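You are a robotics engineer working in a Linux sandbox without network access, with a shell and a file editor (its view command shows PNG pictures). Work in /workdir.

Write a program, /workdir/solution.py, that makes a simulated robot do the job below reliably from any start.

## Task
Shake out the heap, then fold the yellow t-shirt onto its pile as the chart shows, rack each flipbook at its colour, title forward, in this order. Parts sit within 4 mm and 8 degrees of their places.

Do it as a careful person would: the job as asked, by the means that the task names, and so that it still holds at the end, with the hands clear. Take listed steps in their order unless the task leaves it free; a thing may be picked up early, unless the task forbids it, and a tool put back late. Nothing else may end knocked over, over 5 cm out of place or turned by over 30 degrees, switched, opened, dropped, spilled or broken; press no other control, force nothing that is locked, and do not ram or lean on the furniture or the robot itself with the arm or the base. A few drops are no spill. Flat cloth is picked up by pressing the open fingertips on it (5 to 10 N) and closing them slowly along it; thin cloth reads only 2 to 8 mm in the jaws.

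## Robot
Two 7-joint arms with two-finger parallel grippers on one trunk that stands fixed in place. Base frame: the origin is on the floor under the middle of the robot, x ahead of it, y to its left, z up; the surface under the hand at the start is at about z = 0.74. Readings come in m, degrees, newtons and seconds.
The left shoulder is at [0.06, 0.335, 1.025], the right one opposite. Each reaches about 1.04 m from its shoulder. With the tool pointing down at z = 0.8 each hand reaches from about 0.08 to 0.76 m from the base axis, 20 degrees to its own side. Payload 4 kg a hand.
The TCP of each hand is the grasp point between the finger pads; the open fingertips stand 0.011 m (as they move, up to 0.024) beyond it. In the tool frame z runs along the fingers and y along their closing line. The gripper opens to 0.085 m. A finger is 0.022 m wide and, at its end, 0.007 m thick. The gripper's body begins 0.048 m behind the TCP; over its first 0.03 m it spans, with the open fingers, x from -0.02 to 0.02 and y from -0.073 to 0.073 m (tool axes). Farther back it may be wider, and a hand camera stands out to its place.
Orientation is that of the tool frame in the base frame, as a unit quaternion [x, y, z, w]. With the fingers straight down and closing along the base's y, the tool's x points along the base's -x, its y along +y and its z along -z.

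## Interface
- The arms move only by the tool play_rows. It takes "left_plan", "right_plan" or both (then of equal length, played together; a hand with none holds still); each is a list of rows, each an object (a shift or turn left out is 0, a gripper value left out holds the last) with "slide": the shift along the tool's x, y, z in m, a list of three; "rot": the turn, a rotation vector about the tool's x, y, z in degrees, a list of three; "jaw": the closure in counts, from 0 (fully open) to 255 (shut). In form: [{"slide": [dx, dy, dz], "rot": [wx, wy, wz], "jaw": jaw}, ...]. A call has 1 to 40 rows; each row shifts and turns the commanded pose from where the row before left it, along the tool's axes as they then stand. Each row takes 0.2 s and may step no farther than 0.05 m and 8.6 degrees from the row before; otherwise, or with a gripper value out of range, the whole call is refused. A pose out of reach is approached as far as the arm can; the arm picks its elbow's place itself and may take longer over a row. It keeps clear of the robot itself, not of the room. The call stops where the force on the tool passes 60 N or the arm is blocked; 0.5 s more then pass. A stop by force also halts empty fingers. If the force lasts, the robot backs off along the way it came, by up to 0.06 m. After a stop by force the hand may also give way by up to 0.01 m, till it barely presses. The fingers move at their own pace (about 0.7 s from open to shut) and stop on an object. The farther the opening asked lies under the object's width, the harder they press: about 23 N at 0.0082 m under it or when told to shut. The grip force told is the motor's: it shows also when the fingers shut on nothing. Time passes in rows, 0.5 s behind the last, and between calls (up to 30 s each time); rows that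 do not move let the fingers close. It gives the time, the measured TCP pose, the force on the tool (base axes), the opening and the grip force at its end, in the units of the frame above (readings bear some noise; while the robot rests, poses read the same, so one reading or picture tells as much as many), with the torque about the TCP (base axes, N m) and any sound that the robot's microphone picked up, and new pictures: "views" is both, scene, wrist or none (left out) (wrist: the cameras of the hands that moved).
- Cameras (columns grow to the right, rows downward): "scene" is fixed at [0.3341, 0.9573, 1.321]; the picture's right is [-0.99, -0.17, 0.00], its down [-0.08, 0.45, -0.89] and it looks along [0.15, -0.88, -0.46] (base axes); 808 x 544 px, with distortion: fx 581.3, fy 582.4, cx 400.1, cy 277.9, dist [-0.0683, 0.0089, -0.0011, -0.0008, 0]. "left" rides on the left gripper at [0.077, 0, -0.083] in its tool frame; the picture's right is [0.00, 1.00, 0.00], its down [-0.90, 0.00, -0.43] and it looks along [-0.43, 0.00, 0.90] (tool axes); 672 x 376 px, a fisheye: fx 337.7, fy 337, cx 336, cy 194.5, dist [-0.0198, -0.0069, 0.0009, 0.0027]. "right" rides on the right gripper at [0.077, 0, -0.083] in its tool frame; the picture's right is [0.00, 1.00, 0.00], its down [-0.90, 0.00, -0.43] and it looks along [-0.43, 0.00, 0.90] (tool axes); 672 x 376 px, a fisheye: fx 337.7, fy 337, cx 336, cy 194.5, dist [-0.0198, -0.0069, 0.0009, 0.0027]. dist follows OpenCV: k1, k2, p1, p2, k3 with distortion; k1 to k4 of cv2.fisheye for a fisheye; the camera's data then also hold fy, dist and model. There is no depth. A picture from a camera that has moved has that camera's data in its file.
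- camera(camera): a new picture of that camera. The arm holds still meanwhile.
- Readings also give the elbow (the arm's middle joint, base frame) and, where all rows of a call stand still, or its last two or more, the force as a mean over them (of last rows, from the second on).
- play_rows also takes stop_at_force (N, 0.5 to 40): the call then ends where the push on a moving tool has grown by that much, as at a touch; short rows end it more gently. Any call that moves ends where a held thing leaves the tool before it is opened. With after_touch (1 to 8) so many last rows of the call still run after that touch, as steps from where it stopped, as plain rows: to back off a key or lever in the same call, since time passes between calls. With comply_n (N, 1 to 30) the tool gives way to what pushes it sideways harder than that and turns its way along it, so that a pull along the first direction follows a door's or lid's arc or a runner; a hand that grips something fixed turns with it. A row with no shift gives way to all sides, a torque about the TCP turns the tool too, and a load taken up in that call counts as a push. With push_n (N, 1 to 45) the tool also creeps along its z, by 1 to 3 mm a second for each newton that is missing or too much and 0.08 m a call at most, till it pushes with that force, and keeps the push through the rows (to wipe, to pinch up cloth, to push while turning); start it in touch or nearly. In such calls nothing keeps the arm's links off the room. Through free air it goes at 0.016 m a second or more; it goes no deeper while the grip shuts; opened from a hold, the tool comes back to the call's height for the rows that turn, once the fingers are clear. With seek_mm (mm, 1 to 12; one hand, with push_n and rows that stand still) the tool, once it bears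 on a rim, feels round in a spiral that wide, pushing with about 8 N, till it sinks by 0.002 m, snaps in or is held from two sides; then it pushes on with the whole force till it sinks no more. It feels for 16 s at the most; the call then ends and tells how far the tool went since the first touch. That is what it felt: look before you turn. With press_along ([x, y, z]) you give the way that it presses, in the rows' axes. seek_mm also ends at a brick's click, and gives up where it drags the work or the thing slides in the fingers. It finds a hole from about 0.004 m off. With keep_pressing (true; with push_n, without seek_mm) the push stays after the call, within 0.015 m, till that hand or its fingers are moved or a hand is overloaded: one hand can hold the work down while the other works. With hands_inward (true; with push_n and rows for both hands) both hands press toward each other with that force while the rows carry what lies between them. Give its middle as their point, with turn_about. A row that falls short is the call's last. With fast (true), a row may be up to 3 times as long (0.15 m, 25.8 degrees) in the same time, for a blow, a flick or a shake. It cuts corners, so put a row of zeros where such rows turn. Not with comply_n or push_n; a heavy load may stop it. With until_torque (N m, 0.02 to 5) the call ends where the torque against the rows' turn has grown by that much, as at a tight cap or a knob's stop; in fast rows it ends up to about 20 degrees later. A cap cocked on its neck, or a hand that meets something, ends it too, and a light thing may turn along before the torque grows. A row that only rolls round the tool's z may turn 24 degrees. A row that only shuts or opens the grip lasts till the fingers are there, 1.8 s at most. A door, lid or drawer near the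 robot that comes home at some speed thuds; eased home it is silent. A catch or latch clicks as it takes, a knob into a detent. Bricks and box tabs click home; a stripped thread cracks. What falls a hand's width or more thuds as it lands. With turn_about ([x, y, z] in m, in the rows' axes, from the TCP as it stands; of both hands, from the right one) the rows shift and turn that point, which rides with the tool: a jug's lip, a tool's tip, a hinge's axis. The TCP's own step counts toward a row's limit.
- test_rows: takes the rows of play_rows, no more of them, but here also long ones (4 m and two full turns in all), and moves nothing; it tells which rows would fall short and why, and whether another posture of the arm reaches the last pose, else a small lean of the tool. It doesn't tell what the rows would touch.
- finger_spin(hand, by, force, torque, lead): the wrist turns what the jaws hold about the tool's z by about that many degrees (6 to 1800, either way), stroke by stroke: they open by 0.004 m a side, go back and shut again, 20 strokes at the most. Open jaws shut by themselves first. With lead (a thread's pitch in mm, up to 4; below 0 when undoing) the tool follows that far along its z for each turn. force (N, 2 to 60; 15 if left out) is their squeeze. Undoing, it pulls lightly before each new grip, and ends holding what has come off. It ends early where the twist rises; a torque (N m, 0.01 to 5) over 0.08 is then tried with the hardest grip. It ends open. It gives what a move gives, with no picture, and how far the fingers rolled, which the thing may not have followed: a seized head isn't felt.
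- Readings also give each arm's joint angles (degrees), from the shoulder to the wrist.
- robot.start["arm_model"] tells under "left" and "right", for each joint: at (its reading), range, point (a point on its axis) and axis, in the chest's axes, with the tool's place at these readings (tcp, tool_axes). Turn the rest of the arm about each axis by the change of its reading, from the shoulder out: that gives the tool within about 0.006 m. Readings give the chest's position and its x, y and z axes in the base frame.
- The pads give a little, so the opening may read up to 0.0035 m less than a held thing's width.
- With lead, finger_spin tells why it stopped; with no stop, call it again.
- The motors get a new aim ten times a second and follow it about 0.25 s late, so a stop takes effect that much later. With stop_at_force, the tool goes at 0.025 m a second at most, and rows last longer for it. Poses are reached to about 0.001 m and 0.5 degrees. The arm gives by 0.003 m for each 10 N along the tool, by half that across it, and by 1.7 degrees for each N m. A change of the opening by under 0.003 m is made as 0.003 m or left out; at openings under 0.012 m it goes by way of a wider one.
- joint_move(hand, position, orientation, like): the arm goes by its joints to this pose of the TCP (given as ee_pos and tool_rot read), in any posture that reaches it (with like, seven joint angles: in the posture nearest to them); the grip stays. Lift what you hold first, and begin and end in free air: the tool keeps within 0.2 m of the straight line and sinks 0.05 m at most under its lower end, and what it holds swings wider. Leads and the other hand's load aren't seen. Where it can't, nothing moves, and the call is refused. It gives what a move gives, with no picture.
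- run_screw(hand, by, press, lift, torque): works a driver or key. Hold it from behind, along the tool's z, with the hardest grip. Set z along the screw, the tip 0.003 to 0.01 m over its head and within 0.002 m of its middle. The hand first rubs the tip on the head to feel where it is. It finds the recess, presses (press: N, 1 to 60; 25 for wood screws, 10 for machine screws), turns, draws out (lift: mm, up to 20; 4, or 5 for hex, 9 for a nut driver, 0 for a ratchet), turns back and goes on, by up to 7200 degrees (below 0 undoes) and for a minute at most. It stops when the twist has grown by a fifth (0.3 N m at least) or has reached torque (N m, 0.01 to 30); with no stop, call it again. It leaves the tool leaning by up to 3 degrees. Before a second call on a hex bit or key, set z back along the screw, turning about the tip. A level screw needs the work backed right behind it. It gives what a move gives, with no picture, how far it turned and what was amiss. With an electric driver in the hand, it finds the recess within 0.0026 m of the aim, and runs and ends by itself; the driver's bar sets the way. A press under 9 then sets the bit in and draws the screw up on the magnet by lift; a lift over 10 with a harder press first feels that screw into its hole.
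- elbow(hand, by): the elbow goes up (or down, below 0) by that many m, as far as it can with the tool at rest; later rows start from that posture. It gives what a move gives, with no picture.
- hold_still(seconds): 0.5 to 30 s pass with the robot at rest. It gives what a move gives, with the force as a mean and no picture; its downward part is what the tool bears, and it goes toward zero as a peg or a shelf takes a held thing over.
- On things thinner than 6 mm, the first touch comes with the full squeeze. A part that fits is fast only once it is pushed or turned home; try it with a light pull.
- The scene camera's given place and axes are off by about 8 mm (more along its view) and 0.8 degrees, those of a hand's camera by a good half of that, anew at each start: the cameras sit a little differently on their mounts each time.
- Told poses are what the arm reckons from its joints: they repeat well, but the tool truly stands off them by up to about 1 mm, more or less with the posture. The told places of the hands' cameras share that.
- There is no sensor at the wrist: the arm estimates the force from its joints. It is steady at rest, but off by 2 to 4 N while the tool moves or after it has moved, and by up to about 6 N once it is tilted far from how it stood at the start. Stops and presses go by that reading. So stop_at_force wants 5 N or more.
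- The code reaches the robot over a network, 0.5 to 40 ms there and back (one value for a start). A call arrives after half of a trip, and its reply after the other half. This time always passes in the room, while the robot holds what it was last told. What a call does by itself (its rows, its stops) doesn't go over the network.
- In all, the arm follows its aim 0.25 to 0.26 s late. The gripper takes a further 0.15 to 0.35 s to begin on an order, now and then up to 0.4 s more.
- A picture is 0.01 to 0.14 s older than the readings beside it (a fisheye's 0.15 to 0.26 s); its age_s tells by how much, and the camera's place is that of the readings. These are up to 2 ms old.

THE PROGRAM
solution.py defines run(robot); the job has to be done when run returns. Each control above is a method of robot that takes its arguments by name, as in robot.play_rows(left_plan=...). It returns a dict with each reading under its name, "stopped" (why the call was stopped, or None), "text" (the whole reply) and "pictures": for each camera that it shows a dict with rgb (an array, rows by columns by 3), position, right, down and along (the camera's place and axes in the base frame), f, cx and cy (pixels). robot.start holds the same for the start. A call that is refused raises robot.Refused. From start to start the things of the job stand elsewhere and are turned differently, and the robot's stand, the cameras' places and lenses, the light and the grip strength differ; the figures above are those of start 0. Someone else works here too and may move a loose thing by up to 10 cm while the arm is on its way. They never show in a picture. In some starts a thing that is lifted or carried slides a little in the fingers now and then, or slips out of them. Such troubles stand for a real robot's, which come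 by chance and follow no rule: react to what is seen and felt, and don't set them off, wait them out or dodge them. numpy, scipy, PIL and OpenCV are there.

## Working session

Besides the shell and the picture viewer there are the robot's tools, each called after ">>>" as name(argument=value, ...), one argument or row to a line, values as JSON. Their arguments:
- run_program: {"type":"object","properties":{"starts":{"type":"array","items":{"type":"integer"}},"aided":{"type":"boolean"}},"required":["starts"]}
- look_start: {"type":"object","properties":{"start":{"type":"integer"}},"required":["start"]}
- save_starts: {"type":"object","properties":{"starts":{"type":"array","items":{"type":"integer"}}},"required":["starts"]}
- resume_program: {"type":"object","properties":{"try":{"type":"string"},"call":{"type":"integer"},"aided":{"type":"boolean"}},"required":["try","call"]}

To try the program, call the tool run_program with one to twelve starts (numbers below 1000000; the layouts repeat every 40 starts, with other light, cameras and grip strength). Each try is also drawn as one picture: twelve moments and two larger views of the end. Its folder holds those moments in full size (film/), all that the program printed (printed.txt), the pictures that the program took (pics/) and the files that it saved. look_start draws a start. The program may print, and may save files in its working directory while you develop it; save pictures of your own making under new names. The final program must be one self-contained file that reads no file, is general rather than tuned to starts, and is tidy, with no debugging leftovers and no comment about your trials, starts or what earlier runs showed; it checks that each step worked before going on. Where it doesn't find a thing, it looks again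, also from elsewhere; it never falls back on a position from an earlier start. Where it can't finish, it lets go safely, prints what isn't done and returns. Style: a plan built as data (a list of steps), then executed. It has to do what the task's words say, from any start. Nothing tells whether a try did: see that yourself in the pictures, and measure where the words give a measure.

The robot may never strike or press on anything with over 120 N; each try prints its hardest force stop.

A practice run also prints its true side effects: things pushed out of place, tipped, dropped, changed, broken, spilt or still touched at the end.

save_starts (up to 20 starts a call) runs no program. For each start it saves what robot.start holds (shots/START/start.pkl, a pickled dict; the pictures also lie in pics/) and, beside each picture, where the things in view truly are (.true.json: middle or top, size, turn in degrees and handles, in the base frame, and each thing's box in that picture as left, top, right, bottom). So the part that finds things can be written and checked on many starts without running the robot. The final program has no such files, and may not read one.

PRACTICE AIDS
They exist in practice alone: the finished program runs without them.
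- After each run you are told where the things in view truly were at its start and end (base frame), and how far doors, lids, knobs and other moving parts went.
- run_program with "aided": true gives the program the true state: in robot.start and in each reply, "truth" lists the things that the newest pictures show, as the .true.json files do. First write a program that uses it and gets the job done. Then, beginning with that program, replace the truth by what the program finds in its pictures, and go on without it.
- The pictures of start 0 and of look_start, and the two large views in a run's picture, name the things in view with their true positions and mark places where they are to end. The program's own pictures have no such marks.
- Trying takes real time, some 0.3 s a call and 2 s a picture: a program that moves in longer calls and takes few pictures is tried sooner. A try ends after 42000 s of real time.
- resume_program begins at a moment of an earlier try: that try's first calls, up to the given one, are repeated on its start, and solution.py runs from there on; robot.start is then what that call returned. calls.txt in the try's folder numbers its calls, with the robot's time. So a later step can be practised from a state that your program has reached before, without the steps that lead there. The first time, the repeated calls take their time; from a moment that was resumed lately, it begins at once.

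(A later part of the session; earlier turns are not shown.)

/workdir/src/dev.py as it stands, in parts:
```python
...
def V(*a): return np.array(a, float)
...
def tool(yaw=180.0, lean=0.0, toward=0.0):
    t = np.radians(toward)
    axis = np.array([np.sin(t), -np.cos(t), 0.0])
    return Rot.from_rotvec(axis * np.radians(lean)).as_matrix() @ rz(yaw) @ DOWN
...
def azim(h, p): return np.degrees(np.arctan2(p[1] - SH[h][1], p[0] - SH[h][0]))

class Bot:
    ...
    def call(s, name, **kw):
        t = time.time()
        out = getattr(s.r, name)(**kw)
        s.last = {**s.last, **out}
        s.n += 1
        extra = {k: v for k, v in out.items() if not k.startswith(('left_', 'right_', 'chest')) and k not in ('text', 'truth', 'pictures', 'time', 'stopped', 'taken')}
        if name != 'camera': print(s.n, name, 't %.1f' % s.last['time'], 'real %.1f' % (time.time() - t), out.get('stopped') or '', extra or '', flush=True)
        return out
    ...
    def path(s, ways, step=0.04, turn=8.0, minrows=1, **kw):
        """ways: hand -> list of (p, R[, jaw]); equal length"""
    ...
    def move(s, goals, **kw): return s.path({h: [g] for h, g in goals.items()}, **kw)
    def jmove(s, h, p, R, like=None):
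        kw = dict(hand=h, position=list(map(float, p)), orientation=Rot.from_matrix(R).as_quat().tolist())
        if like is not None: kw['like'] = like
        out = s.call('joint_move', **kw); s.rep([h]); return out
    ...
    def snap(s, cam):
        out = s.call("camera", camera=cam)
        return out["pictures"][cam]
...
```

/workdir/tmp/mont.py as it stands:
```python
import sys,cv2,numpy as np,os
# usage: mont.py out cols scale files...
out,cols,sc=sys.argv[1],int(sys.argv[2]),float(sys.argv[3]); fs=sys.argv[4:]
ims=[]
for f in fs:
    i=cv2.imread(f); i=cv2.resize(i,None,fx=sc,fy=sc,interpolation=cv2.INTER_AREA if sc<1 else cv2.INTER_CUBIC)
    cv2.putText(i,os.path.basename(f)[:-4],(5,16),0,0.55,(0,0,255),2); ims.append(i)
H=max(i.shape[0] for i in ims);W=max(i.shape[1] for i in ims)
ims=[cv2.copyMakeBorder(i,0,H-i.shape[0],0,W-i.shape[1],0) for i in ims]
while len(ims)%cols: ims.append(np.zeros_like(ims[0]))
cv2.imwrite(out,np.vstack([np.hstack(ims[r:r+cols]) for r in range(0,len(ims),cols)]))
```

>>> run_program(
  starts=[0],
  aided=true,
)

```text
start 0: the program ran to its end; ended at 21 s after 15 calls; force stops 0; side effects: cat shirt is still touched; picture: runs/005_start0/film.png
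truly, at the start (base frame, m): yellow t-shirt middle [0.77, -0.256, 0.774], its own corners (two of the hem, then the upper outer ends) [[0.838, -0.246, 0.742], [0.783, -0.253, 0.741], [0.729, -0.167, 0.741], [0.841, -0.328, 0.745]], the middle of its top edge [0.679, -0.264, 0.742], 21% lying open; pocket flipbook middle [0.415, 0.363, 0.801], turned -90.0 degrees; pocket flipbook middle [0.47, 0.447, 0.801], turned -90.0 degrees; pocket flipbook middle [0.36, 0.363, 0.801], turned -90.0 degrees; pocket flipbook middle [0.47, 0.363, 0.801], turned -90.0 degrees; pocket flipbook middle [0.36, 0.447, 0.801], turned -90.0 degrees; pocket flipbook middle [0.415, 0.447, 0.801], turned -90.0 degrees; sales rack board middle [0.495, 0.405, 0.75], turned -90.0 degrees; sales rack middle [0.583, 0.405, 0.781], turned -90.0 degrees; folded yellow t-shirt middle [0.511, -0.302, 0.78], turned -92.0 degrees; folded yellow t-shirt middle [0.521, -0.301, 0.759], turned -94.0 degrees; shirt pile board middle [0.516, -0.298, 0.744], turned -93.0 degrees
truly, at the end (base frame, m): yellow t-shirt middle [0.58, -0.053, 1.156], its own corners (two of the hem, then the upper outer ends) [[0.602, -0.016, 1.081], [0.576, -0.024, 1.102], [0.524, -0.093, 1.027], [0.663, -0.048, 1.043]], the middle of its top edge [0.579, -0.092, 1.069], 14% lying open; pocket flipbook middle [0.415, 0.363, 0.801], turned -90.0 degrees; pocket flipbook middle [0.47, 0.447, 0.801], turned -90.0 degrees; pocket flipbook middle [0.36, 0.363, 0.801], turned -90.0 degrees; pocket flipbook middle [0.47, 0.363, 0.801], turned -90.0 degrees; pocket flipbook middle [0.36, 0.447, 0.801], turned -90.0 degrees; pocket flipbook middle [0.415, 0.447, 0.801], turned -90.0 degrees; sales rack board middle [0.495,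 0.405, 0.75], turned -90.0 degrees; sales rack middle [0.583, 0.405, 0.781], turned -90.0 degrees
pen': 0.21, 'neck': [0.679, -0.264, 0.742]}
1 play_rows t 3.1 real 10.9  {"left joints allow a turn about the tool's z of": [230.0, -160.0], "right joints allow a turn about the tool's z of": [230.0, -170.0]}
     left [0.4574 0.4283 1.0919] F [1.7, -0.7, 0.5] op 0.0852 0.2 q [-58, 27, -70, 81, 25, 89, -30]
     right [ 0.3737 -0.0401  1.0509] F [-1.0, 0.1, -0.6] op 0.0852 0.0 q [88, 26, 70, 87, -25, 84, 27]
2 play_rows t 7.4 real 14.2  {"left joints allow a turn about the tool's z of": [150.0, -310.0], "right joints allow a turn about the tool's z of": [200.0, -200.0]}
     right [ 0.7506 -0.2542  0.9811] F [-1.0, -0.6, -0.5] op 0.0852 0.1 q [33, 52, 63, 61, -52, 71, 20]
     left [0.4202 0.3603 1.0499] F [1.1, 0.6, 1.3] op 0.0852 0.0 q [-75, 74, -110, 94, 28, 84, 60]
4 play_rows t 9.0 real 12.4  {"right joints allow a turn about the tool's z of": [200.0, -210.0]}
     right [ 0.7849 -0.2573  0.8342] F [-1.3, 0.7, 2.2] op 0.0852 0.1 q [30, 64, 58, 64, -60, 58, 25]
6 play_rows t 13.7 real 99.6  {"right joints allow a turn about the tool's z of": [200.0, -210.0]}
     right [ 0.7849 -0.2573  0.8345] F [-1.3, 1.0, 2.1] op 0.0044 22.9 q [30, 64, 58, 64, -60, 58, 25]
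7 play_rows t 17.1 real 87.2  {"right joints allow a turn about the tool's z of": [170.0, -200.0]}
     right [ 0.5803 -0.05    1.2003] F [-2.0, 1.2, -0.1] op 0.0044 22.7 q [61, 38, 75, 46, -38, 96, -9]
     TRUTH {'centre': [0.583, -0.051, 1.084], 'corners': [[0.498, -0.097, 1.038], [0.646, -0.113, 0.999], [0.654, 0.009, 1.044], [0.483, -0.034, 1.104]], 'top_z': 1.228, 'own_corners': [[0.613, -0.012, 1.011], [0.582, -0.024, 1.031], [0.533, -0.096, 0.954], [0.665, -0.038, 0.972]], 'lies_open': 0.14, 'neck': [0.585, -0.092, 0.997]}
11 play_rows t 19.0 real 45.7  {'right hand out of reach, approached as far as the arm can': 'row 1 (row 1: joint 6 at its end (1 is at the shoulder); short by 0.028 m and 0.0 degrees)', "right joints allow a turn about the tool's z of": [150.0, -200.0]}
     right [ 0.5803 -0.0511  1.2716] F [-1.5, 0.7, -0.8] op 0.0044 22.5 q [41, 40, 67, 11, -46, 116, -21]
     SHORT right 0.07160907763684723 [ 0.58 -0.05  1.2 ]
12 hold_still t 20.6 real 41.5  
     TRUTH {'centre': [0.58, -0.053, 1.156], 'corners': [[0.496, -0.105, 1.113], [0.638, -0.12, 1.071], [0.656, 0.001, 1.114], [0.542, 0.012, 1.13]], 'top_z': 1.299, 'own_corners': [[0.602, -0.016, 1.081], [0.576, -0.024, 1.102], [0.524, -0.093, 1.027], [0.663, -0.048, 1.043]], 'lies_open': 0.14, 'neck': [0.579, -0.092, 1.069]}
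```

```bash
cd /workdir; cat runs/005_start0/calls.txt | cut -c1-100; P=runs/005_start0/pics; ls $P | grep png | tr '\n' ' '; python3 tmp/mont.py tmp/a.png 3 0.9 $P/003_right.png $P/005_right.png $P/008_right.png $P/009_left.png $P/010_scene.png $P/014_left.png; ps aux --sort=-%cpu | head -5
```

```text
1 3.1 s play_rows
2 7.4 s play_rows
3 7.4 s camera
4 9.0 s play_rows
5 9.1 s camera
6 13.7 s play_rows
7 17.1 s play_rows
8 17.1 s camera
9 17.2 s camera
10 17.2 s camera
11 19.0 s play_rows
12 20.6 s hold_still
13 20.6 s camera
14 20.7 s camera
15 20.7 s camera
000_left.png 000_right.png 000_scene.png 004_right.png 006_right.png 010_right.png 011_left.png 012_scene.png 015_right.png 016_left.png 017_scene.png USER       PID %CPU %MEM    VSZ   RSS TTY      STAT START   TIME COMMAND
root         1  0.1  0.3  64888 12756 ?        S<Ll 03:48   0:34 /process_api --firecracker-init --addr 0.0.0.0:2024 --max-ws-buffer-size 32768 --block-local-connections --log-vsock-port 5002 --control-vsock-port 5001 --listen-vsock-port 2024 --tcp-readiness-only --auth-required
root      1708  0.1  0.0      0     0 ?        I    08:51   0:00 [kdamond.0]
root      1170  0.0  0.0      0     0 ?        I    08:13   0:00 [kworker/0:1-virtio_vsock][ WARN:0@0.010] global loadsave.cpp:275 findDecoder imread_('runs/005_start0/pics/003_right.png'): can't open/read file: check file path/integrity
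Traceback (most recent call last):
  File "/workdir/tmp/mont.py", line 6, in <module>
    i=cv2.imread(f); i=cv2.resize(i,None,fx=sc,fy=sc,interpolation=cv2.INTER_AREA if sc<1 else cv2.INTER_CUBIC)
                       ~~~~~~~~~~^^^^^^^^^^^^^^^^^^^^^^^^^^^^^^^^^^^^^^^^^^^^^^^^^^^^^^^^^^^^^^^^^^^^^^^^^^^^^^
cv2.error: OpenCV(4.12.0) /io/opencv/modules/imgproc/src/resize.cpp:4208: error: (-215:Assertion failed) !ssize.empty() in function 'resize'
```

View /workdir/tmp/a.png

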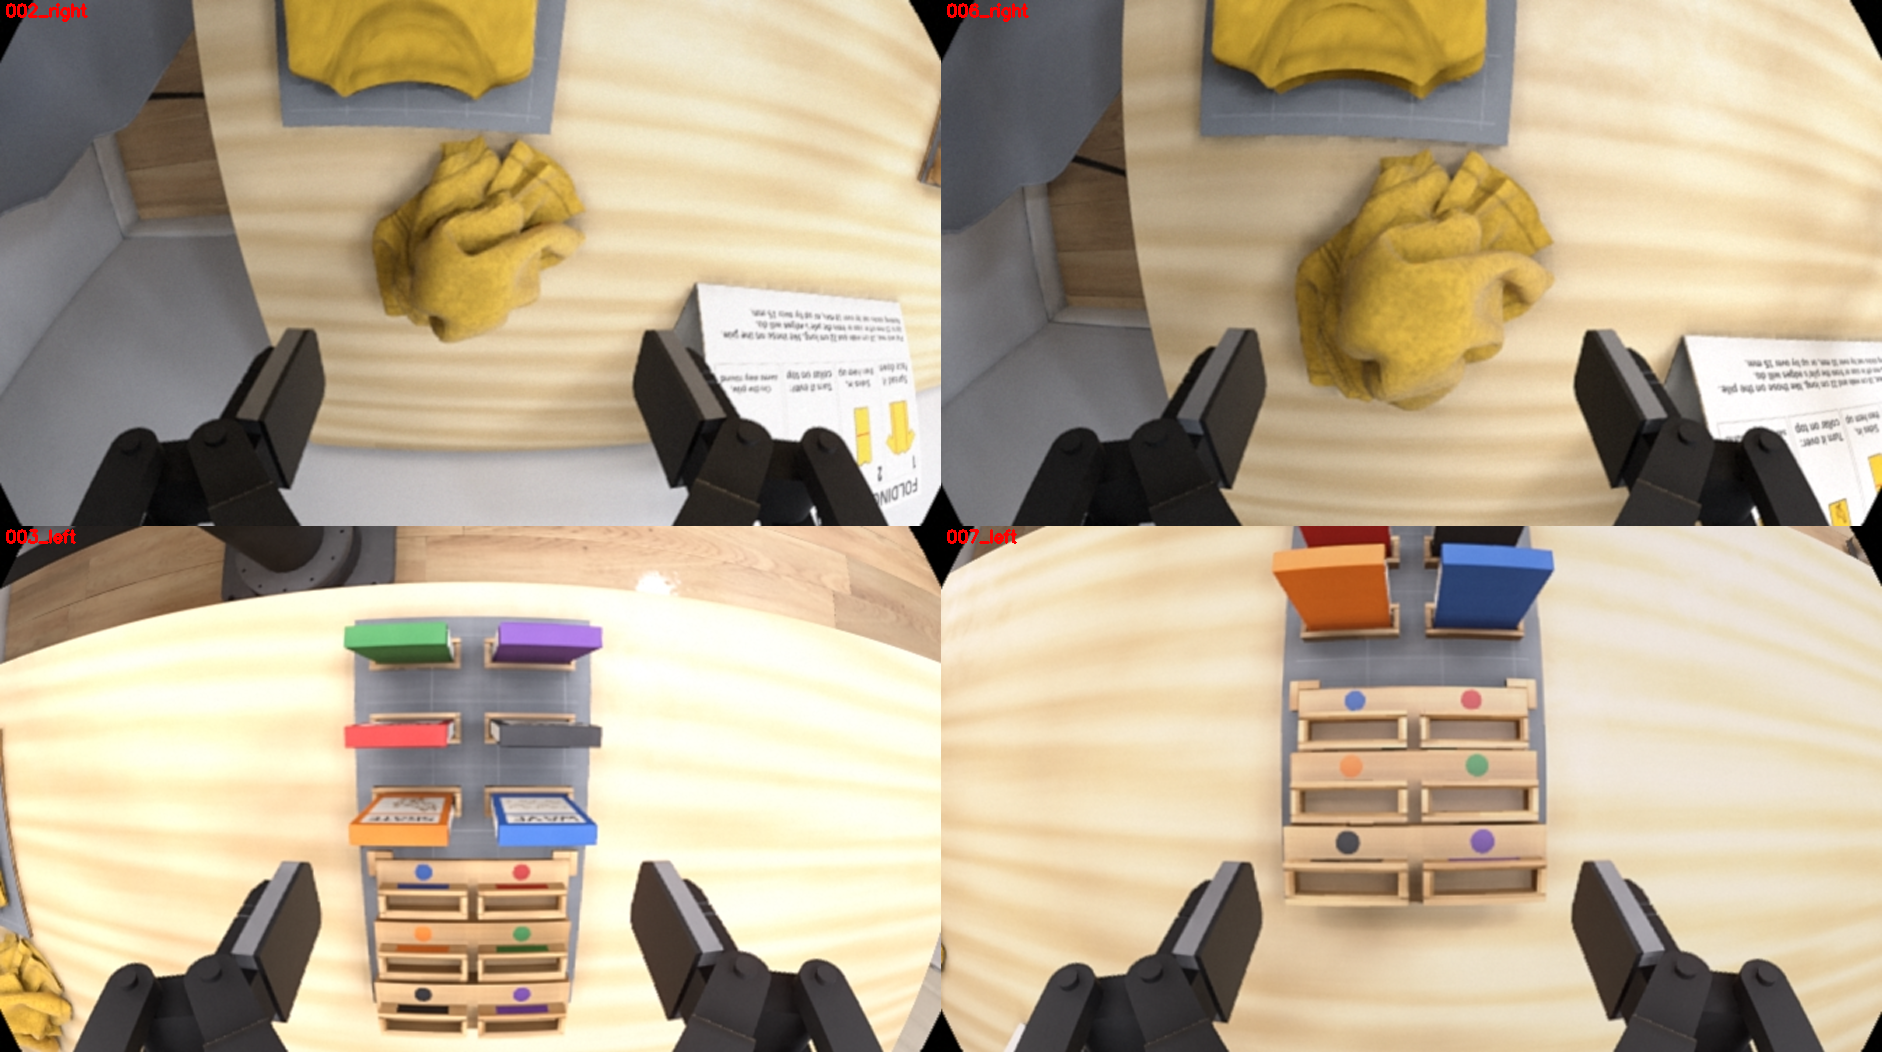

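```bash
cd /workdir; P=runs/005_start0/pics; python3 tmp/mont.py tmp/a.png 3 0.8 $P/004_right.png $P/006_right.png $P/010_right.png $P/011_left.png $P/012_scene.png $P/016_left.png
```

```text
(no output)
```

View /workdir/tmp/a.png

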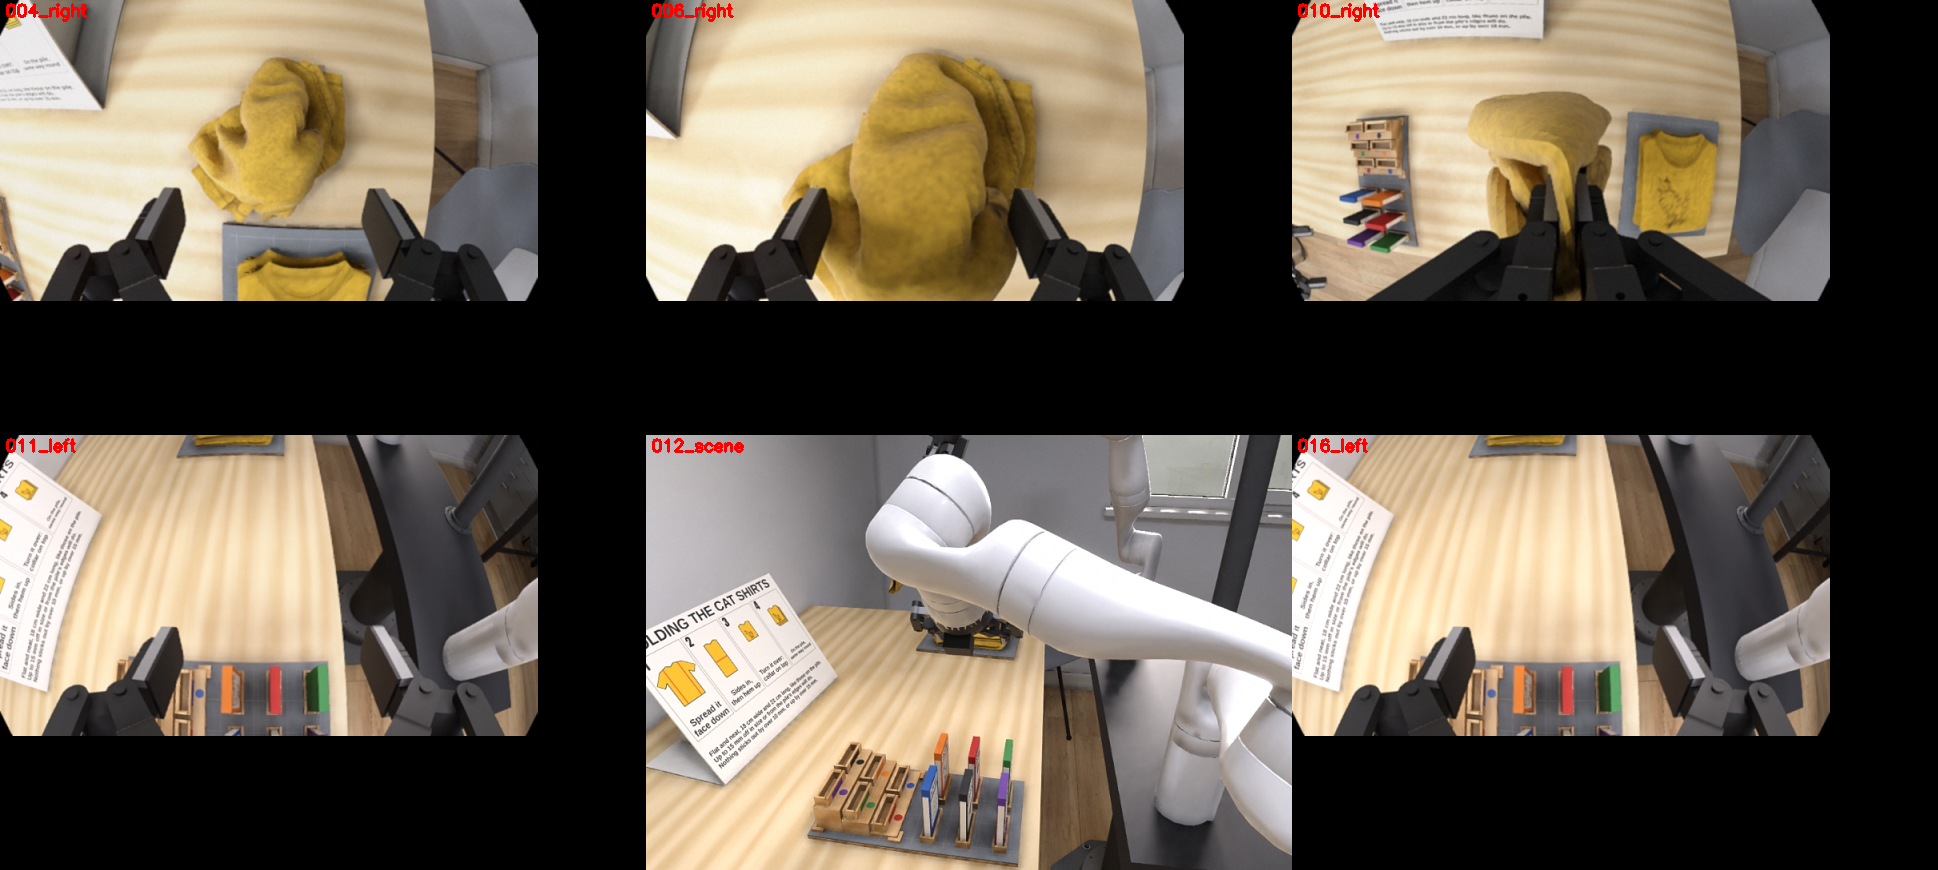

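```bash
cd /workdir; which gcc g++ cc clang tcc rustc; python3 -m pip list 2>/dev/null | head -40
cat > solution.py <<'E'
import sys; sys.path.insert(0,'/workdir/src')
from dev import *
def run(robot):
    print('wall', time.time())
    b = Bot(robot)
    T = {t['name']: t for t in robot.start['truth']}
    c = V(*T['yellow t-shirt']['centre']); k = V(*T['sales rack board']['centre'])
    def like(h, p):
        a = azim(h, p); return [-a if h == 'left' else a, 20, 0, 85, 0, 75, 0]
    pl = V(k[0] - 0.0, k[1] - 0.0, 1.1); pr = V(k[0] + 0.1, k[1] - 0.6, 1.15)
    b.jmove('left', pl, tool(180, 25, 0), like('left', pl))
    b.jmove('right', pr, tool(180, 25, 0), like('right', pr))
    b.snap('left'); b.snap('right')
    a = azim('right', c)
    pr = V(c[0] - 0.04, c[1], 0.97)
    b.move({'left': (V(k[0] + 0.06, k[1], 0.93), tool(180, 20, 0)), 'right': (pr, tool(180, 35, 0))})
    b.snap('left'); b.snap('right')
    b.move({'left': (V(k[0] - 0.09, k[1], 0.95), tool(180, 20, 0)), 'right': (V(k[0]-0.02, k[1]-0.7, 1.0), tool(180, 25, 0))})
    b.snap('left'); b.snap('right')
    pickle.dump(b.last['truth'], open('truth.pkl', 'wb'))
    print('wall', time.time())
E
```

```text
which: no gcc in (/usr/local/sbin:/usr/local/bin:/usr/sbin:/usr/bin:/sbin:/bin)
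which: no g++ in (/usr/local/sbin:/usr/local/bin:/usr/sbin:/usr/bin:/sbin:/bin)
which: no cc in (/usr/local/sbin:/usr/local/bin:/usr/sbin:/usr/bin:/sbin:/bin)
which: no clang in (/usr/local/sbin:/usr/local/bin:/usr/sbin:/usr/bin:/sbin:/bin)
which: no tcc in (/usr/local/sbin:/usr/local/bin:/usr/sbin:/usr/bin:/sbin:/bin)
which: no rustc in (/usr/local/sbin:/usr/local/bin:/usr/sbin:/usr/bin:/sbin:/bin)
```

>>> run_program(
  starts=[1,4,7,8,18,37],
  aided=true,
)

```text
start 1: the program ran to its end; ended at 20 s after 10 calls; force stops 0; side effects: none; picture: runs/006_start1/film.png
truly, at the start (base frame, m): yellow t-shirt middle [0.913, -0.327, 0.774], its own corners (two of the hem, then the upper outer ends) [[0.98, -0.343, 0.742], [0.926, -0.33, 0.741], [0.908, -0.229, 0.741], [0.952, -0.421, 0.745]], the middle of its top edge [0.825, -0.301, 0.742], 21% lying open; pocket flipbook middle [0.515, 0.313, 0.801], turned -90.0 degrees; pocket flipbook middle [0.57, 0.397, 0.801], turned -90.0 degrees; pocket flipbook middle [0.46, 0.313, 0.801], turned -90.0 degrees; pocket flipbook middle [0.57, 0.313, 0.801], turned -90.0 degrees; pocket flipbook middle [0.46, 0.397, 0.801], turned -90.0 degrees; pocket flipbook middle [0.515, 0.397, 0.801], turned -90.0 degrees; sales rack board middle [0.595, 0.355, 0.75], turned -90.0 degrees; sales rack middle [0.683, 0.355, 0.781], turned -90.0 degrees; folded yellow t-shirt middle [0.569, -0.35, 0.78], turned -96.0 degrees; folded yellow t-shirt middle [0.579, -0.353, 0.759], turned -99.0 degrees; shirt pile board middle [0.575, -0.346, 0.744], turned -98.0 degrees
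truly, at the end (base frame, m): yellow t-shirt middle [0.913, -0.327, 0.774], its own corners (two of the hem, then the upper outer ends) [[0.98, -0.343, 0.742], [0.926, -0.33, 0.741], [0.908, -0.229, 0.741], [0.952, -0.421, 0.745]], the middle of its top edge [0.825, -0.301, 0.742], 21% lying open; pocket flipbook middle [0.515, 0.313, 0.801], turned -90.0 degrees; pocket flipbook middle [0.57, 0.397, 0.801], turned -90.0 degrees; pocket flipbook middle [0.46, 0.313, 0.801], turned -90.0 degrees; pocket flipbook middle [0.57, 0.313, 0.801], turned -90.0 degrees; pocket flipbook middle [0.46, 0.397, 0.801], turned -90.0 degrees; pocket flipbook middle [0.515, 0.397, 0.801], turned -90.0 degrees; folded yellow t-shirt middle [0.569, -0.35, 0.78], turned -96.0 degrees; sales rack board middle [0.595, 0.355, 0.75], turned -90.0 degrees; folded yellow t-shirt middle [0.579, -0.353, 0.759], turned -99.0 degrees; shirt pile board middle [0.575, -0.346, 0.744], turned -98.0 degrees; sales rack middle [0.683, 0.355, 0.781], turned -90.0 degrees
wall 1798707276.9177084
1 joint_move t 7.5 real 20.6  
     left [0.5953 0.3553 1.1007] F [1.9, 0.4, 0.9] op 0.0852 0.1 q [8, 13, 16, 87, -7, 56, 9]
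2 joint_move t 15.1 real 20.7  
     right [ 0.6946 -0.2449  1.1497] F [-0.5, -0.1, -0.6] op 0.0852 0.1 q [22, 29, 26, 56, -12, 73, -1]
5 play_rows t 17.2 real 5.9  {"left joints allow a turn about the tool's z of": [220.0, -220.0], "right joints allow a turn about the tool's z of": [200.0, -190.0]}
     left [0.6551 0.3543 0.9295] F [2.7, -0.5, 0.1] op 0.0852 0.1 q [6, 32, 14, 90, -14, 39, 14]
     right [ 0.8738 -0.3276  0.9714] F [0.6, 0.2, 1.0] op 0.0852 0.1 q [7, 52, 19, 51, -21, 45, 10]
8 play_rows t 19.5 real 7.0  {"left joints allow a turn about the tool's z of": [230.0, -240.0], "right joints allow a turn about the tool's z of": [230.0, -230.0]}
     left [0.5061 0.3549 0.9508] F [3.9, 0.3, -0.1] op 0.0852 0.1 q [8, 13, 15, 116, -10, 32, 14]
     right [ 0.5748 -0.3446  0.9977] F [1.1, -0.9, -0.7] op 0.0852 0.0 q [15, 15, 22, 105, -13, 36, 14]
wall 1798707341.7160714

start 4: the program ran to its end; ended at 21 s after 10 calls; force stops 0; side effects: none; picture: runs/006_start4/film.png
truly, at the start (base frame, m): yellow t-shirt middle [0.753, -0.478, 0.774], its own corners (two of the hem, then the upper outer ends) [[0.823, -0.478, 0.742], [0.767, -0.477, 0.741], [0.724, -0.385, 0.741], [0.814, -0.56, 0.745]], the middle of its top edge [0.662, -0.474, 0.742], 21% lying open; pocket flipbook middle [0.365, 0.163, 0.801], turned -90.0 degrees; pocket flipbook middle [0.42, 0.247, 0.801], turned -90.0 degrees; pocket flipbook middle [0.31, 0.163, 0.801], turned -90.0 degrees; pocket flipbook middle [0.42, 0.163, 0.801], turned -90.0 degrees; pocket flipbook middle [0.31, 0.247, 0.801], turned -90.0 degrees; pocket flipbook middle [0.365, 0.247, 0.801], turned -90.0 degrees; sales rack middle [0.533, 0.205, 0.781], turned -90.0 degrees; sales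 rack board middle [0.445, 0.205, 0.75], turned -90.0 degrees
truly, at the end (base frame, m): yellow t-shirt middle [0.753, -0.478, 0.774], its own corners (two of the hem, then the upper outer ends) [[0.823, -0.478, 0.742], [0.767, -0.477, 0.741], [0.724, -0.385, 0.741], [0.814, -0.56, 0.745]], the middle of its top edge [0.662, -0.474, 0.742], 21% lying open; pocket flipbook middle [0.365, 0.163, 0.801], turned -90.0 degrees; pocket flipbook middle [0.42, 0.247, 0.801], turned -90.0 degrees; pocket flipbook middle [0.31, 0.163, 0.801], turned -90.0 degrees; pocket flipbook middle [0.42, 0.163, 0.801], turned -90.0 degrees; pocket flipbook middle [0.31, 0.247, 0.801], turned -90.0 degrees; pocket flipbook middle [0.365, 0.247, 0.801], turned -90.0 degrees; folded yellow t-shirt middle [0.423, -0.514, 0.78], turned -90.0 degrees; sales rack board middle [0.445, 0.205, 0.75], turned -90.0 degrees; folded yellow t-shirt middle [0.433, -0.511, 0.759], turned -93.0 degrees; shirt pile board middle [0.428, -0.51, 0.744], turned -91.0 degrees; sales rack middle [0.533, 0.205, 0.781], turned -90.0 degrees
wall 1798707276.2966647
1 joint_move t 9.5 real 25.2  
     left [0.4451 0.2047 1.1004] F [-0.1, 1.8, -0.4] op 0.0851 0.1 q [-3, -3, -28, 104, 11, 56, -29]
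2 joint_move t 16.7 real 23.6  
     right [ 0.5453 -0.3951  1.1505] F [-0.3, 0.5, 0.1] op 0.0851 0.0 q [-15, 7, -5, 86, -4, 64, 11]
5 play_rows t 18.7 real 5.0  {"left joints allow a turn about the tool's z of": [260.0, -220.0], "right joints allow a turn about the tool's z of": [240.0, -210.0]}
     left [0.5045 0.2047 0.9296] F [-0.6, -0.3, 1.0] op 0.0851 0.0 q [5, 18, -18, 113, 24, 32, -40]
     right [ 0.7132 -0.4784  0.9708] F [-0.7, 0.7, 1.4] op 0.0851 0.1 q [-21, 33, -5, 88, -16, 27, 30]
8 play_rows t 21.1 real 6.5  {"left joints allow a turn about the tool's z of": [220.0, -120.0], "right joints allow a turn about the tool's z of": [220.0, -120.0]}
     left [0.3549 0.2047 0.9503] F [-0.1, -0.1, 0.5] op 0.0851 0.1 q [10, -1, -23, 132, 19, 34, -48]
     right [ 0.4241 -0.4946  0.9999] F [-0.8, 0.6, -0.5] op 0.0851 0.0 q [-41, 2, -6, 119, -21, 39, 49]
wall 1798707347.5921435

start 7: the program ran to its end; ended at 21 s after 10 calls; force stops 0; side effects: none; picture: runs/006_start7/film.png
truly, at the start (base frame, m): yellow t-shirt middle [0.723, -0.424, 0.774], its own corners (two of the hem, then the upper outer ends) [[0.79, -0.439, 0.742], [0.736, -0.426, 0.741], [0.716, -0.326, 0.741], [0.763, -0.517, 0.745]], the middle of its top edge [0.635, -0.399, 0.742], 21% lying open; pocket flipbook middle [0.365, 0.213, 0.801], turned -90.0 degrees; pocket flipbook middle [0.42, 0.297, 0.801], turned -90.0 degrees; pocket flipbook middle [0.31, 0.213, 0.801], turned -90.0 degrees; pocket flipbook middle [0.42, 0.213, 0.801], turned -90.0 degrees; pocket flipbook middle [0.31, 0.297, 0.801], turned -90.0 degrees; pocket flipbook middle [0.365, 0.297, 0.801], turned -90.0 degrees; sales rack middle [0.533, 0.255, 0.781], turned -90.0 degrees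; sales rack board middle [0.445, 0.255, 0.75], turned -90.0 degrees; folded yellow t-shirt middle [0.418, -0.429, 0.78], turned -85.0 degrees; folded yellow t-shirt middle [0.43, -0.422, 0.759], turned -88.0 degrees; shirt pile board middle [0.423, -0.424, 0.744], turned -87.0 degrees
truly, at the end (base frame, m): yellow t-shirt middle [0.723, -0.424, 0.774], its own corners (two of the hem, then the upper outer ends) [[0.79, -0.439, 0.742], [0.736, -0.426, 0.741], [0.716, -0.326, 0.741], [0.763, -0.517, 0.745]], the middle of its top edge [0.635, -0.399, 0.742], 21% lying open; pocket flipbook middle [0.365, 0.213, 0.801], turned -90.0 degrees; pocket flipbook middle [0.42, 0.297, 0.801], turned -90.0 degrees; pocket flipbook middle [0.31, 0.213, 0.801], turned -90.0 degrees; pocket flipbook middle [0.42, 0.213, 0.801], turned -90.0 degrees; pocket flipbook middle [0.31, 0.297, 0.801], turned -90.0 degrees; pocket flipbook middle [0.365, 0.297, 0.801], turned -90.0 degrees; folded yellow t-shirt middle [0.418, -0.429, 0.78], turned -85.0 degrees; sales rack board middle [0.445, 0.255, 0.75], turned -90.0 degrees; folded yellow t-shirt middle [0.43, -0.422, 0.759], turned -88.0 degrees; shirt pile board middle [0.423, -0.424, 0.744], turned -87.0 degrees; sales rack middle [0.533, 0.255, 0.781], turned -90.0 degrees
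wall 1798707276.6773658
1 joint_move t 9.1 real 21.6  
     left [0.4454 0.2548 1.1004] F [0.2, -1.6, 1.0] op 0.0851 0.0 q [2, -6, -12, 107, 6, 55, -17]
2 joint_move t 16.9 real 27.9  
     right [ 0.5447 -0.3454  1.1497] F [0.7, -0.3, 1.0] op 0.0851 0.1 q [-8, 6, -6, 87, 0, 63, 2]
5 play_rows t 18.7 real 4.1  {"left joints allow a turn about the tool's z of": [250.0, -230.0], "right joints allow a turn about the tool's z of": [240.0, -220.0]}
     left [0.5053 0.2558 0.9296] F [-1.5, -0.1, 0.0] op 0.0851 0.1 q [7, 16, -6, 116, 14, 29, -24]
     right [ 0.6831 -0.4222  0.9701] F [0.7, 0.3, 2.0] op 0.0851 0.0 q [-20, 28, -11, 96, -5, 22, 15]
8 play_rows t 20.8 real 6.2  {"left joints allow a turn about the tool's z of": [210.0, -150.0], "right joints allow a turn about the tool's z of": [210.0, -130.0]}
     left [0.3542 0.2546 0.9497] F [-0.1, -2.0, 0.1] op 0.0851 0.2 q [11, -5, -10, 135, 12, 31, -30]
     right [ 0.4245 -0.4448  0.9999] F [0.5, -1.5, -0.4] op 0.0851 0.1 q [-42, -1, -15, 123, -19, 36, 40]
wall 1798707347.7244587

start 8: the program ran to its end; ended at 21 s after 10 calls; force stops 0; side effects: none; picture: runs/006_start8/film.png
truly, at the start (base frame, m): yellow t-shirt middle [0.772, -0.417, 0.774], its own corners (two of the hem, then the upper outer ends) [[0.836, -0.391, 0.742], [0.784, -0.411, 0.741], [0.711, -0.34, 0.741], [0.858, -0.471, 0.745]], the middle of its top edge [0.685, -0.445, 0.742], 21% lying open; pocket flipbook middle [0.365, 0.213, 0.801], turned -90.0 degrees; pocket flipbook middle [0.42, 0.297, 0.801], turned -90.0 degrees; pocket flipbook middle [0.31, 0.213, 0.801], turned -90.0 degrees; pocket flipbook middle [0.42, 0.213, 0.801], turned -90.0 degrees; pocket flipbook middle [0.31, 0.297, 0.801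], turned -90.0 degrees; pocket flipbook middle [0.365, 0.297, 0.801], turned -90.0 degrees; sales rack middle [0.533, 0.255, 0.781], turned -90.0 degrees; sales rack board middle [0.445, 0.255, 0.75], turned -90.0 degrees; folded yellow t-shirt middle [0.425, -0.449, 0.78], turned -83.0 degrees
truly, at the end (base frame, m): yellow t-shirt middle [0.772, -0.417, 0.774], its own corners (two of the hem, then the upper outer ends) [[0.836, -0.391, 0.742], [0.784, -0.411, 0.741], [0.711, -0.34, 0.741], [0.858, -0.471, 0.745]], the middle of its top edge [0.685, -0.445, 0.742], 21% lying open; pocket flipbook middle [0.365, 0.213, 0.801], turned -90.0 degrees; pocket flipbook middle [0.42, 0.297, 0.801], turned -90.0 degrees; pocket flipbook middle [0.31, 0.213, 0.801], turned -90.0 degrees; pocket flipbook middle [0.42, 0.213, 0.801], turned -90.0 degrees; pocket flipbook middle [0.31, 0.297, 0.801], turned -90.0 degrees; pocket flipbook middle [0.365, 0.297, 0.801], turned -90.0 degrees; folded yellow t-shirt middle [0.425, -0.449, 0.78], turned -83.0 degrees; sales rack board middle [0.445, 0.255, 0.75], turned -90.0 degrees; folded yellow t-shirt middle [0.436, -0.44, 0.759], turned -85.0 degrees; shirt pile board middle [0.429, -0.444, 0.744], turned -84.0 degrees; sales rack middle [0.533, 0.255, 0.781], turned -90.0 degrees
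wall 1798707276.23776
1 joint_move t 9.0 real 22.7  
     left [0.4449 0.2551 1.0995] F [1.4, -0.7, 0.1] op 0.085 0.0 q [6, -6, -9, 107, 7, 54, -18]
2 joint_move t 16.7 real 22.2  
     right [ 0.5449 -0.345   1.1499] F [-2.1, 1.3, 1.4] op 0.085 0.0 q [-9, 6, -8, 87, 0, 63, 2]
5 play_rows t 18.8 real 6.0  {"left joints allow a turn about the tool's z of": [250.0, -230.0], "right joints allow a turn about the tool's z of": [230.0, -210.0]}
     left [0.5049 0.2539 0.93  ] F [1.5, 1.1, -1.3] op 0.085 0.0 q [6, 16, -7, 116, 12, 29, -23]
     right [ 0.7325 -0.417   0.9697] F [-0.7, 2.4, 2.1] op 0.085 0.1 q [-16, 34, -9, 86, -1, 26, 10]
8 play_rows t 21.1 real 9.2  {"left joints allow a turn about the tool's z of": [210.0, -150.0], "right joints allow a turn about the tool's z of": [210.0, -130.0]}
     left [0.3547 0.2552 0.9511] F [0.2, 0.5, 0.0] op 0.085 0.1 q [11, -5, -10, 135, 12, 32, -30]
     right [ 0.4242 -0.4443  1.0004] F [0.0, 1.4, 1.0] op 0.085 0.1 q [-43, -1, -16, 122, -19, 37, 39]
wall 1798707347.216335

start 18: the program ran to its end; ended at 23 s after 10 calls; force stops 0; side effects: none; picture: runs/006_start18/film.png
truly, at the start (base frame, m): yellow t-shirt middle [0.791, -0.638, 0.774], its own corners (two of the hem, then the upper outer ends) [[0.858, -0.656, 0.742], [0.804, -0.641, 0.741], [0.788, -0.54, 0.741], [0.828, -0.732, 0.745]], the middle of its top edge [0.704, -0.61, 0.742], 21% lying open; pocket flipbook middle [0.415, -0.037, 0.801], turned -90.0 degrees; pocket flipbook middle [0.47, 0.047, 0.801], turned -90.0 degrees; pocket flipbook middle [0.36, -0.037, 0.801], turned -90.0 degrees; pocket flipbook middle [0.47, -0.037, 0.801], turned -90.0 degrees; pocket flipbook middle [0.36, 0.047, 0.801], turned -90.0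 degrees; pocket flipbook middle [0.415, 0.047, 0.801], turned -90.0 degrees; sales rack board middle [0.495, 0.005, 0.75], turned -90.0 degrees; folded yellow t-shirt middle [0.484, -0.701, 0.78], turned -99.0 degrees; folded yellow t-shirt middle [0.493, -0.704, 0.759], turned -102.0 degrees; sales rack middle [0.583, 0.005, 0.781], turned -90.0 degrees; shirt pile board middle [0.489, -0.697, 0.744], turned -101.0 degrees
truly, at the end (base frame, m): yellow t-shirt middle [0.791, -0.638, 0.774], its own corners (two of the hem, then the upper outer ends) [[0.858, -0.656, 0.742], [0.804, -0.641, 0.741], [0.788, -0.54, 0.741], [0.828, -0.732, 0.745]], the middle of its top edge [0.704, -0.61, 0.742], 21% lying open; pocket flipbook middle [0.415, -0.037, 0.801], turned -90.0 degrees; pocket flipbook middle [0.47, 0.047, 0.801], turned -90.0 degrees; pocket flipbook middle [0.36, -0.037, 0.801], turned -90.0 degrees; pocket flipbook middle [0.47, -0.037, 0.801], turned -90.0 degrees; pocket flipbook middle [0.36, 0.047, 0.801], turned -90.0 degrees; pocket flipbook middle [0.415, 0.047, 0.801], turned -90.0 degrees; folded yellow t-shirt middle [0.484, -0.701, 0.78], turned -99.0 degrees; sales rack board middle [0.495, 0.005, 0.75], turned -90.0 degrees; folded yellow t-shirt middle [0.493, -0.704, 0.759], turned -102.0 degrees; shirt pile board middle [0.489, -0.697, 0.744], turned -101.0 degrees; sales rack middle [0.583, 0.005, 0.781], turned -90.0 degrees
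wall 1798707276.2167583
1 joint_move t 9.1 real 21.7  
     left [0.4952 0.0053 1.0998] F [-0.2, 0.8, 1.4] op 0.0851 0.1 q [73, 20, 40, 81, 2, 63, -39]
2 joint_move t 18.1 real 27.0  
     right [ 0.595  -0.5946  1.1504] F [0.1, -1.8, 1.2] op 0.0851 0.0 q [-47, 26, -25, 62, 0, 72, 27]
5 play_rows t 20.4 real 7.0  {"left joints allow a turn about the tool's z of": [250.0, -180.0], "right joints allow a turn about the tool's z of": [230.0, -170.0]}
     left [0.5547 0.0051 0.9296] F [-0.8, 0.8, 1.8] op 0.0851 0.0 q [59, 36, 31, 86, -9, 46, -30]
     right [ 0.7512 -0.6389  0.9687] F [-0.4, -0.4, 1.4] op 0.0851 0.0 q [-42, 48, -25, 62, 2, 42, 29]
8 play_rows t 22.8 real 5.9  {"left joints allow a turn about the tool's z of": [280.0, -130.0], "right joints allow a turn about the tool's z of": [250.0, -180.0]}
     left [0.4044 0.0058 0.9497] F [1.7, 1.1, 1.7] op 0.0851 0.0 q [82, 23, 39, 106, 0, 42, -47]
     right [ 0.4732 -0.695   1.0007] F [-1.0, -1.9, 2.1] op 0.0851 0.2 q [-74, 28, -33, 89, -4, 49, 49]
wall 1798707349.1894286

start 37: the program ran to its end; ended at 25 s after 10 calls; force stops 0; side effects: none; picture: runs/006_start37/film.png
truly, at the start (base frame, m): yellow t-shirt middle [0.724, 0.074, 0.774], its own corners (two of the hem, then the upper outer ends) [[0.79, 0.093, 0.742], [0.736, 0.078, 0.741], [0.671, 0.157, 0.741], [0.803, 0.012, 0.745]], the middle of its top edge [0.634, 0.054, 0.742], 21% lying open; pocket flipbook middle [0.315, 0.663, 0.801], turned -90.0 degrees; pocket flipbook middle [0.37, 0.747, 0.801], turned -90.0 degrees; pocket flipbook middle [0.26, 0.663, 0.801], turned -90.0 degrees; pocket flipbook middle [0.37, 0.663, 0.801], turned -90.0 degrees; pocket flipbook middle [0.26, 0.747, 0.801], turned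 -90.0 degrees; pocket flipbook middle [0.315, 0.747, 0.801], turned -90.0 degrees; folded yellow t-shirt middle [0.37, 0.005, 0.78], turned -91.0 degrees; folded yellow t-shirt middle [0.38, 0.007, 0.759], turned -93.0 degrees; sales rack board middle [0.395, 0.705, 0.75], turned -90.0 degrees; sales rack middle [0.483, 0.705, 0.781], turned -90.0 degrees; shirt pile board middle [0.376, 0.01, 0.744], turned -92.0 degrees
truly, at the end (base frame, m): yellow t-shirt middle [0.724, 0.074, 0.774], its own corners (two of the hem, then the upper outer ends) [[0.79, 0.093, 0.742], [0.736, 0.078, 0.741], [0.671, 0.157, 0.741], [0.803, 0.012, 0.745]], the middle of its top edge [0.634, 0.054, 0.742], 21% lying open; pocket flipbook middle [0.315, 0.663, 0.801], turned -90.0 degrees; pocket flipbook middle [0.37, 0.747, 0.801], turned -90.0 degrees; pocket flipbook middle [0.26, 0.663, 0.801], turned -90.0 degrees; pocket flipbook middle [0.37, 0.663, 0.801], turned -90.0 degrees; pocket flipbook middle [0.26, 0.747, 0.801], turned -90.0 degrees; pocket flipbook middle [0.315, 0.747, 0.801], turned -90.0 degrees; folded yellow t-shirt middle [0.37, 0.005, 0.78], turned -91.0 degrees; sales rack board middle [0.395, 0.705, 0.75], turned -90.0 degrees; folded yellow t-shirt middle [0.38, 0.007, 0.759], turned -93.0 degrees; shirt pile board middle [0.376, 0.01, 0.744], turned -92.0 degrees; sales rack middle [0.483, 0.705, 0.781], turned -90.0 degrees
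wall 1798707276.8133972
1 joint_move t 10.7 real 28.3  
     left [0.3951 0.7048 1.1002] F [0.3, 0.7, 0.3] op 0.0853 0.1 q [-84, 19, -32, 82, -11, 68, 58]
2 joint_move t 20.2 real 32.7  
     right [0.4946 0.1049 1.1501] F [0.4, -0.4, -1.6] op 0.0853 0.0 q [71, 33, 37, 51, -3, 82, -42]
5 play_rows t 22.9 real 6.5  {"left joints allow a turn about the tool's z of": [180.0, -260.0], "right joints allow a turn about the tool's z of": [160.0, -240.0]}
     left [0.4553 0.706  0.9298] F [-0.1, 1.5, -0.1] op 0.0853 0.1 q [-69, 32, -26, 92, -2, 44, 50]
     right [0.685  0.0732 0.9708] F [1.7, -3.1, -1.9] op 0.0853 0.0 q [58, 48, 35, 62, -5, 46, -37]
8 play_rows t 25.2 real 5.2  {"left joints allow a turn about the tool's z of": [170.0, -270.0], "right joints allow a turn about the tool's z of": [150.0, -250.0]}
     left [0.3045 0.7045 0.9502] F [0.0, 2.4, 0.4] op 0.0853 0.0 q [-94, 23, -32, 104, -8, 47, 70]
     right [0.3748 0.0037 0.9998] F [1.1, 1.4, 0.1] op 0.0853 0.1 q [96, 17, 46, 106, 10, 47, -59]
wall 1798707359.8212776
```

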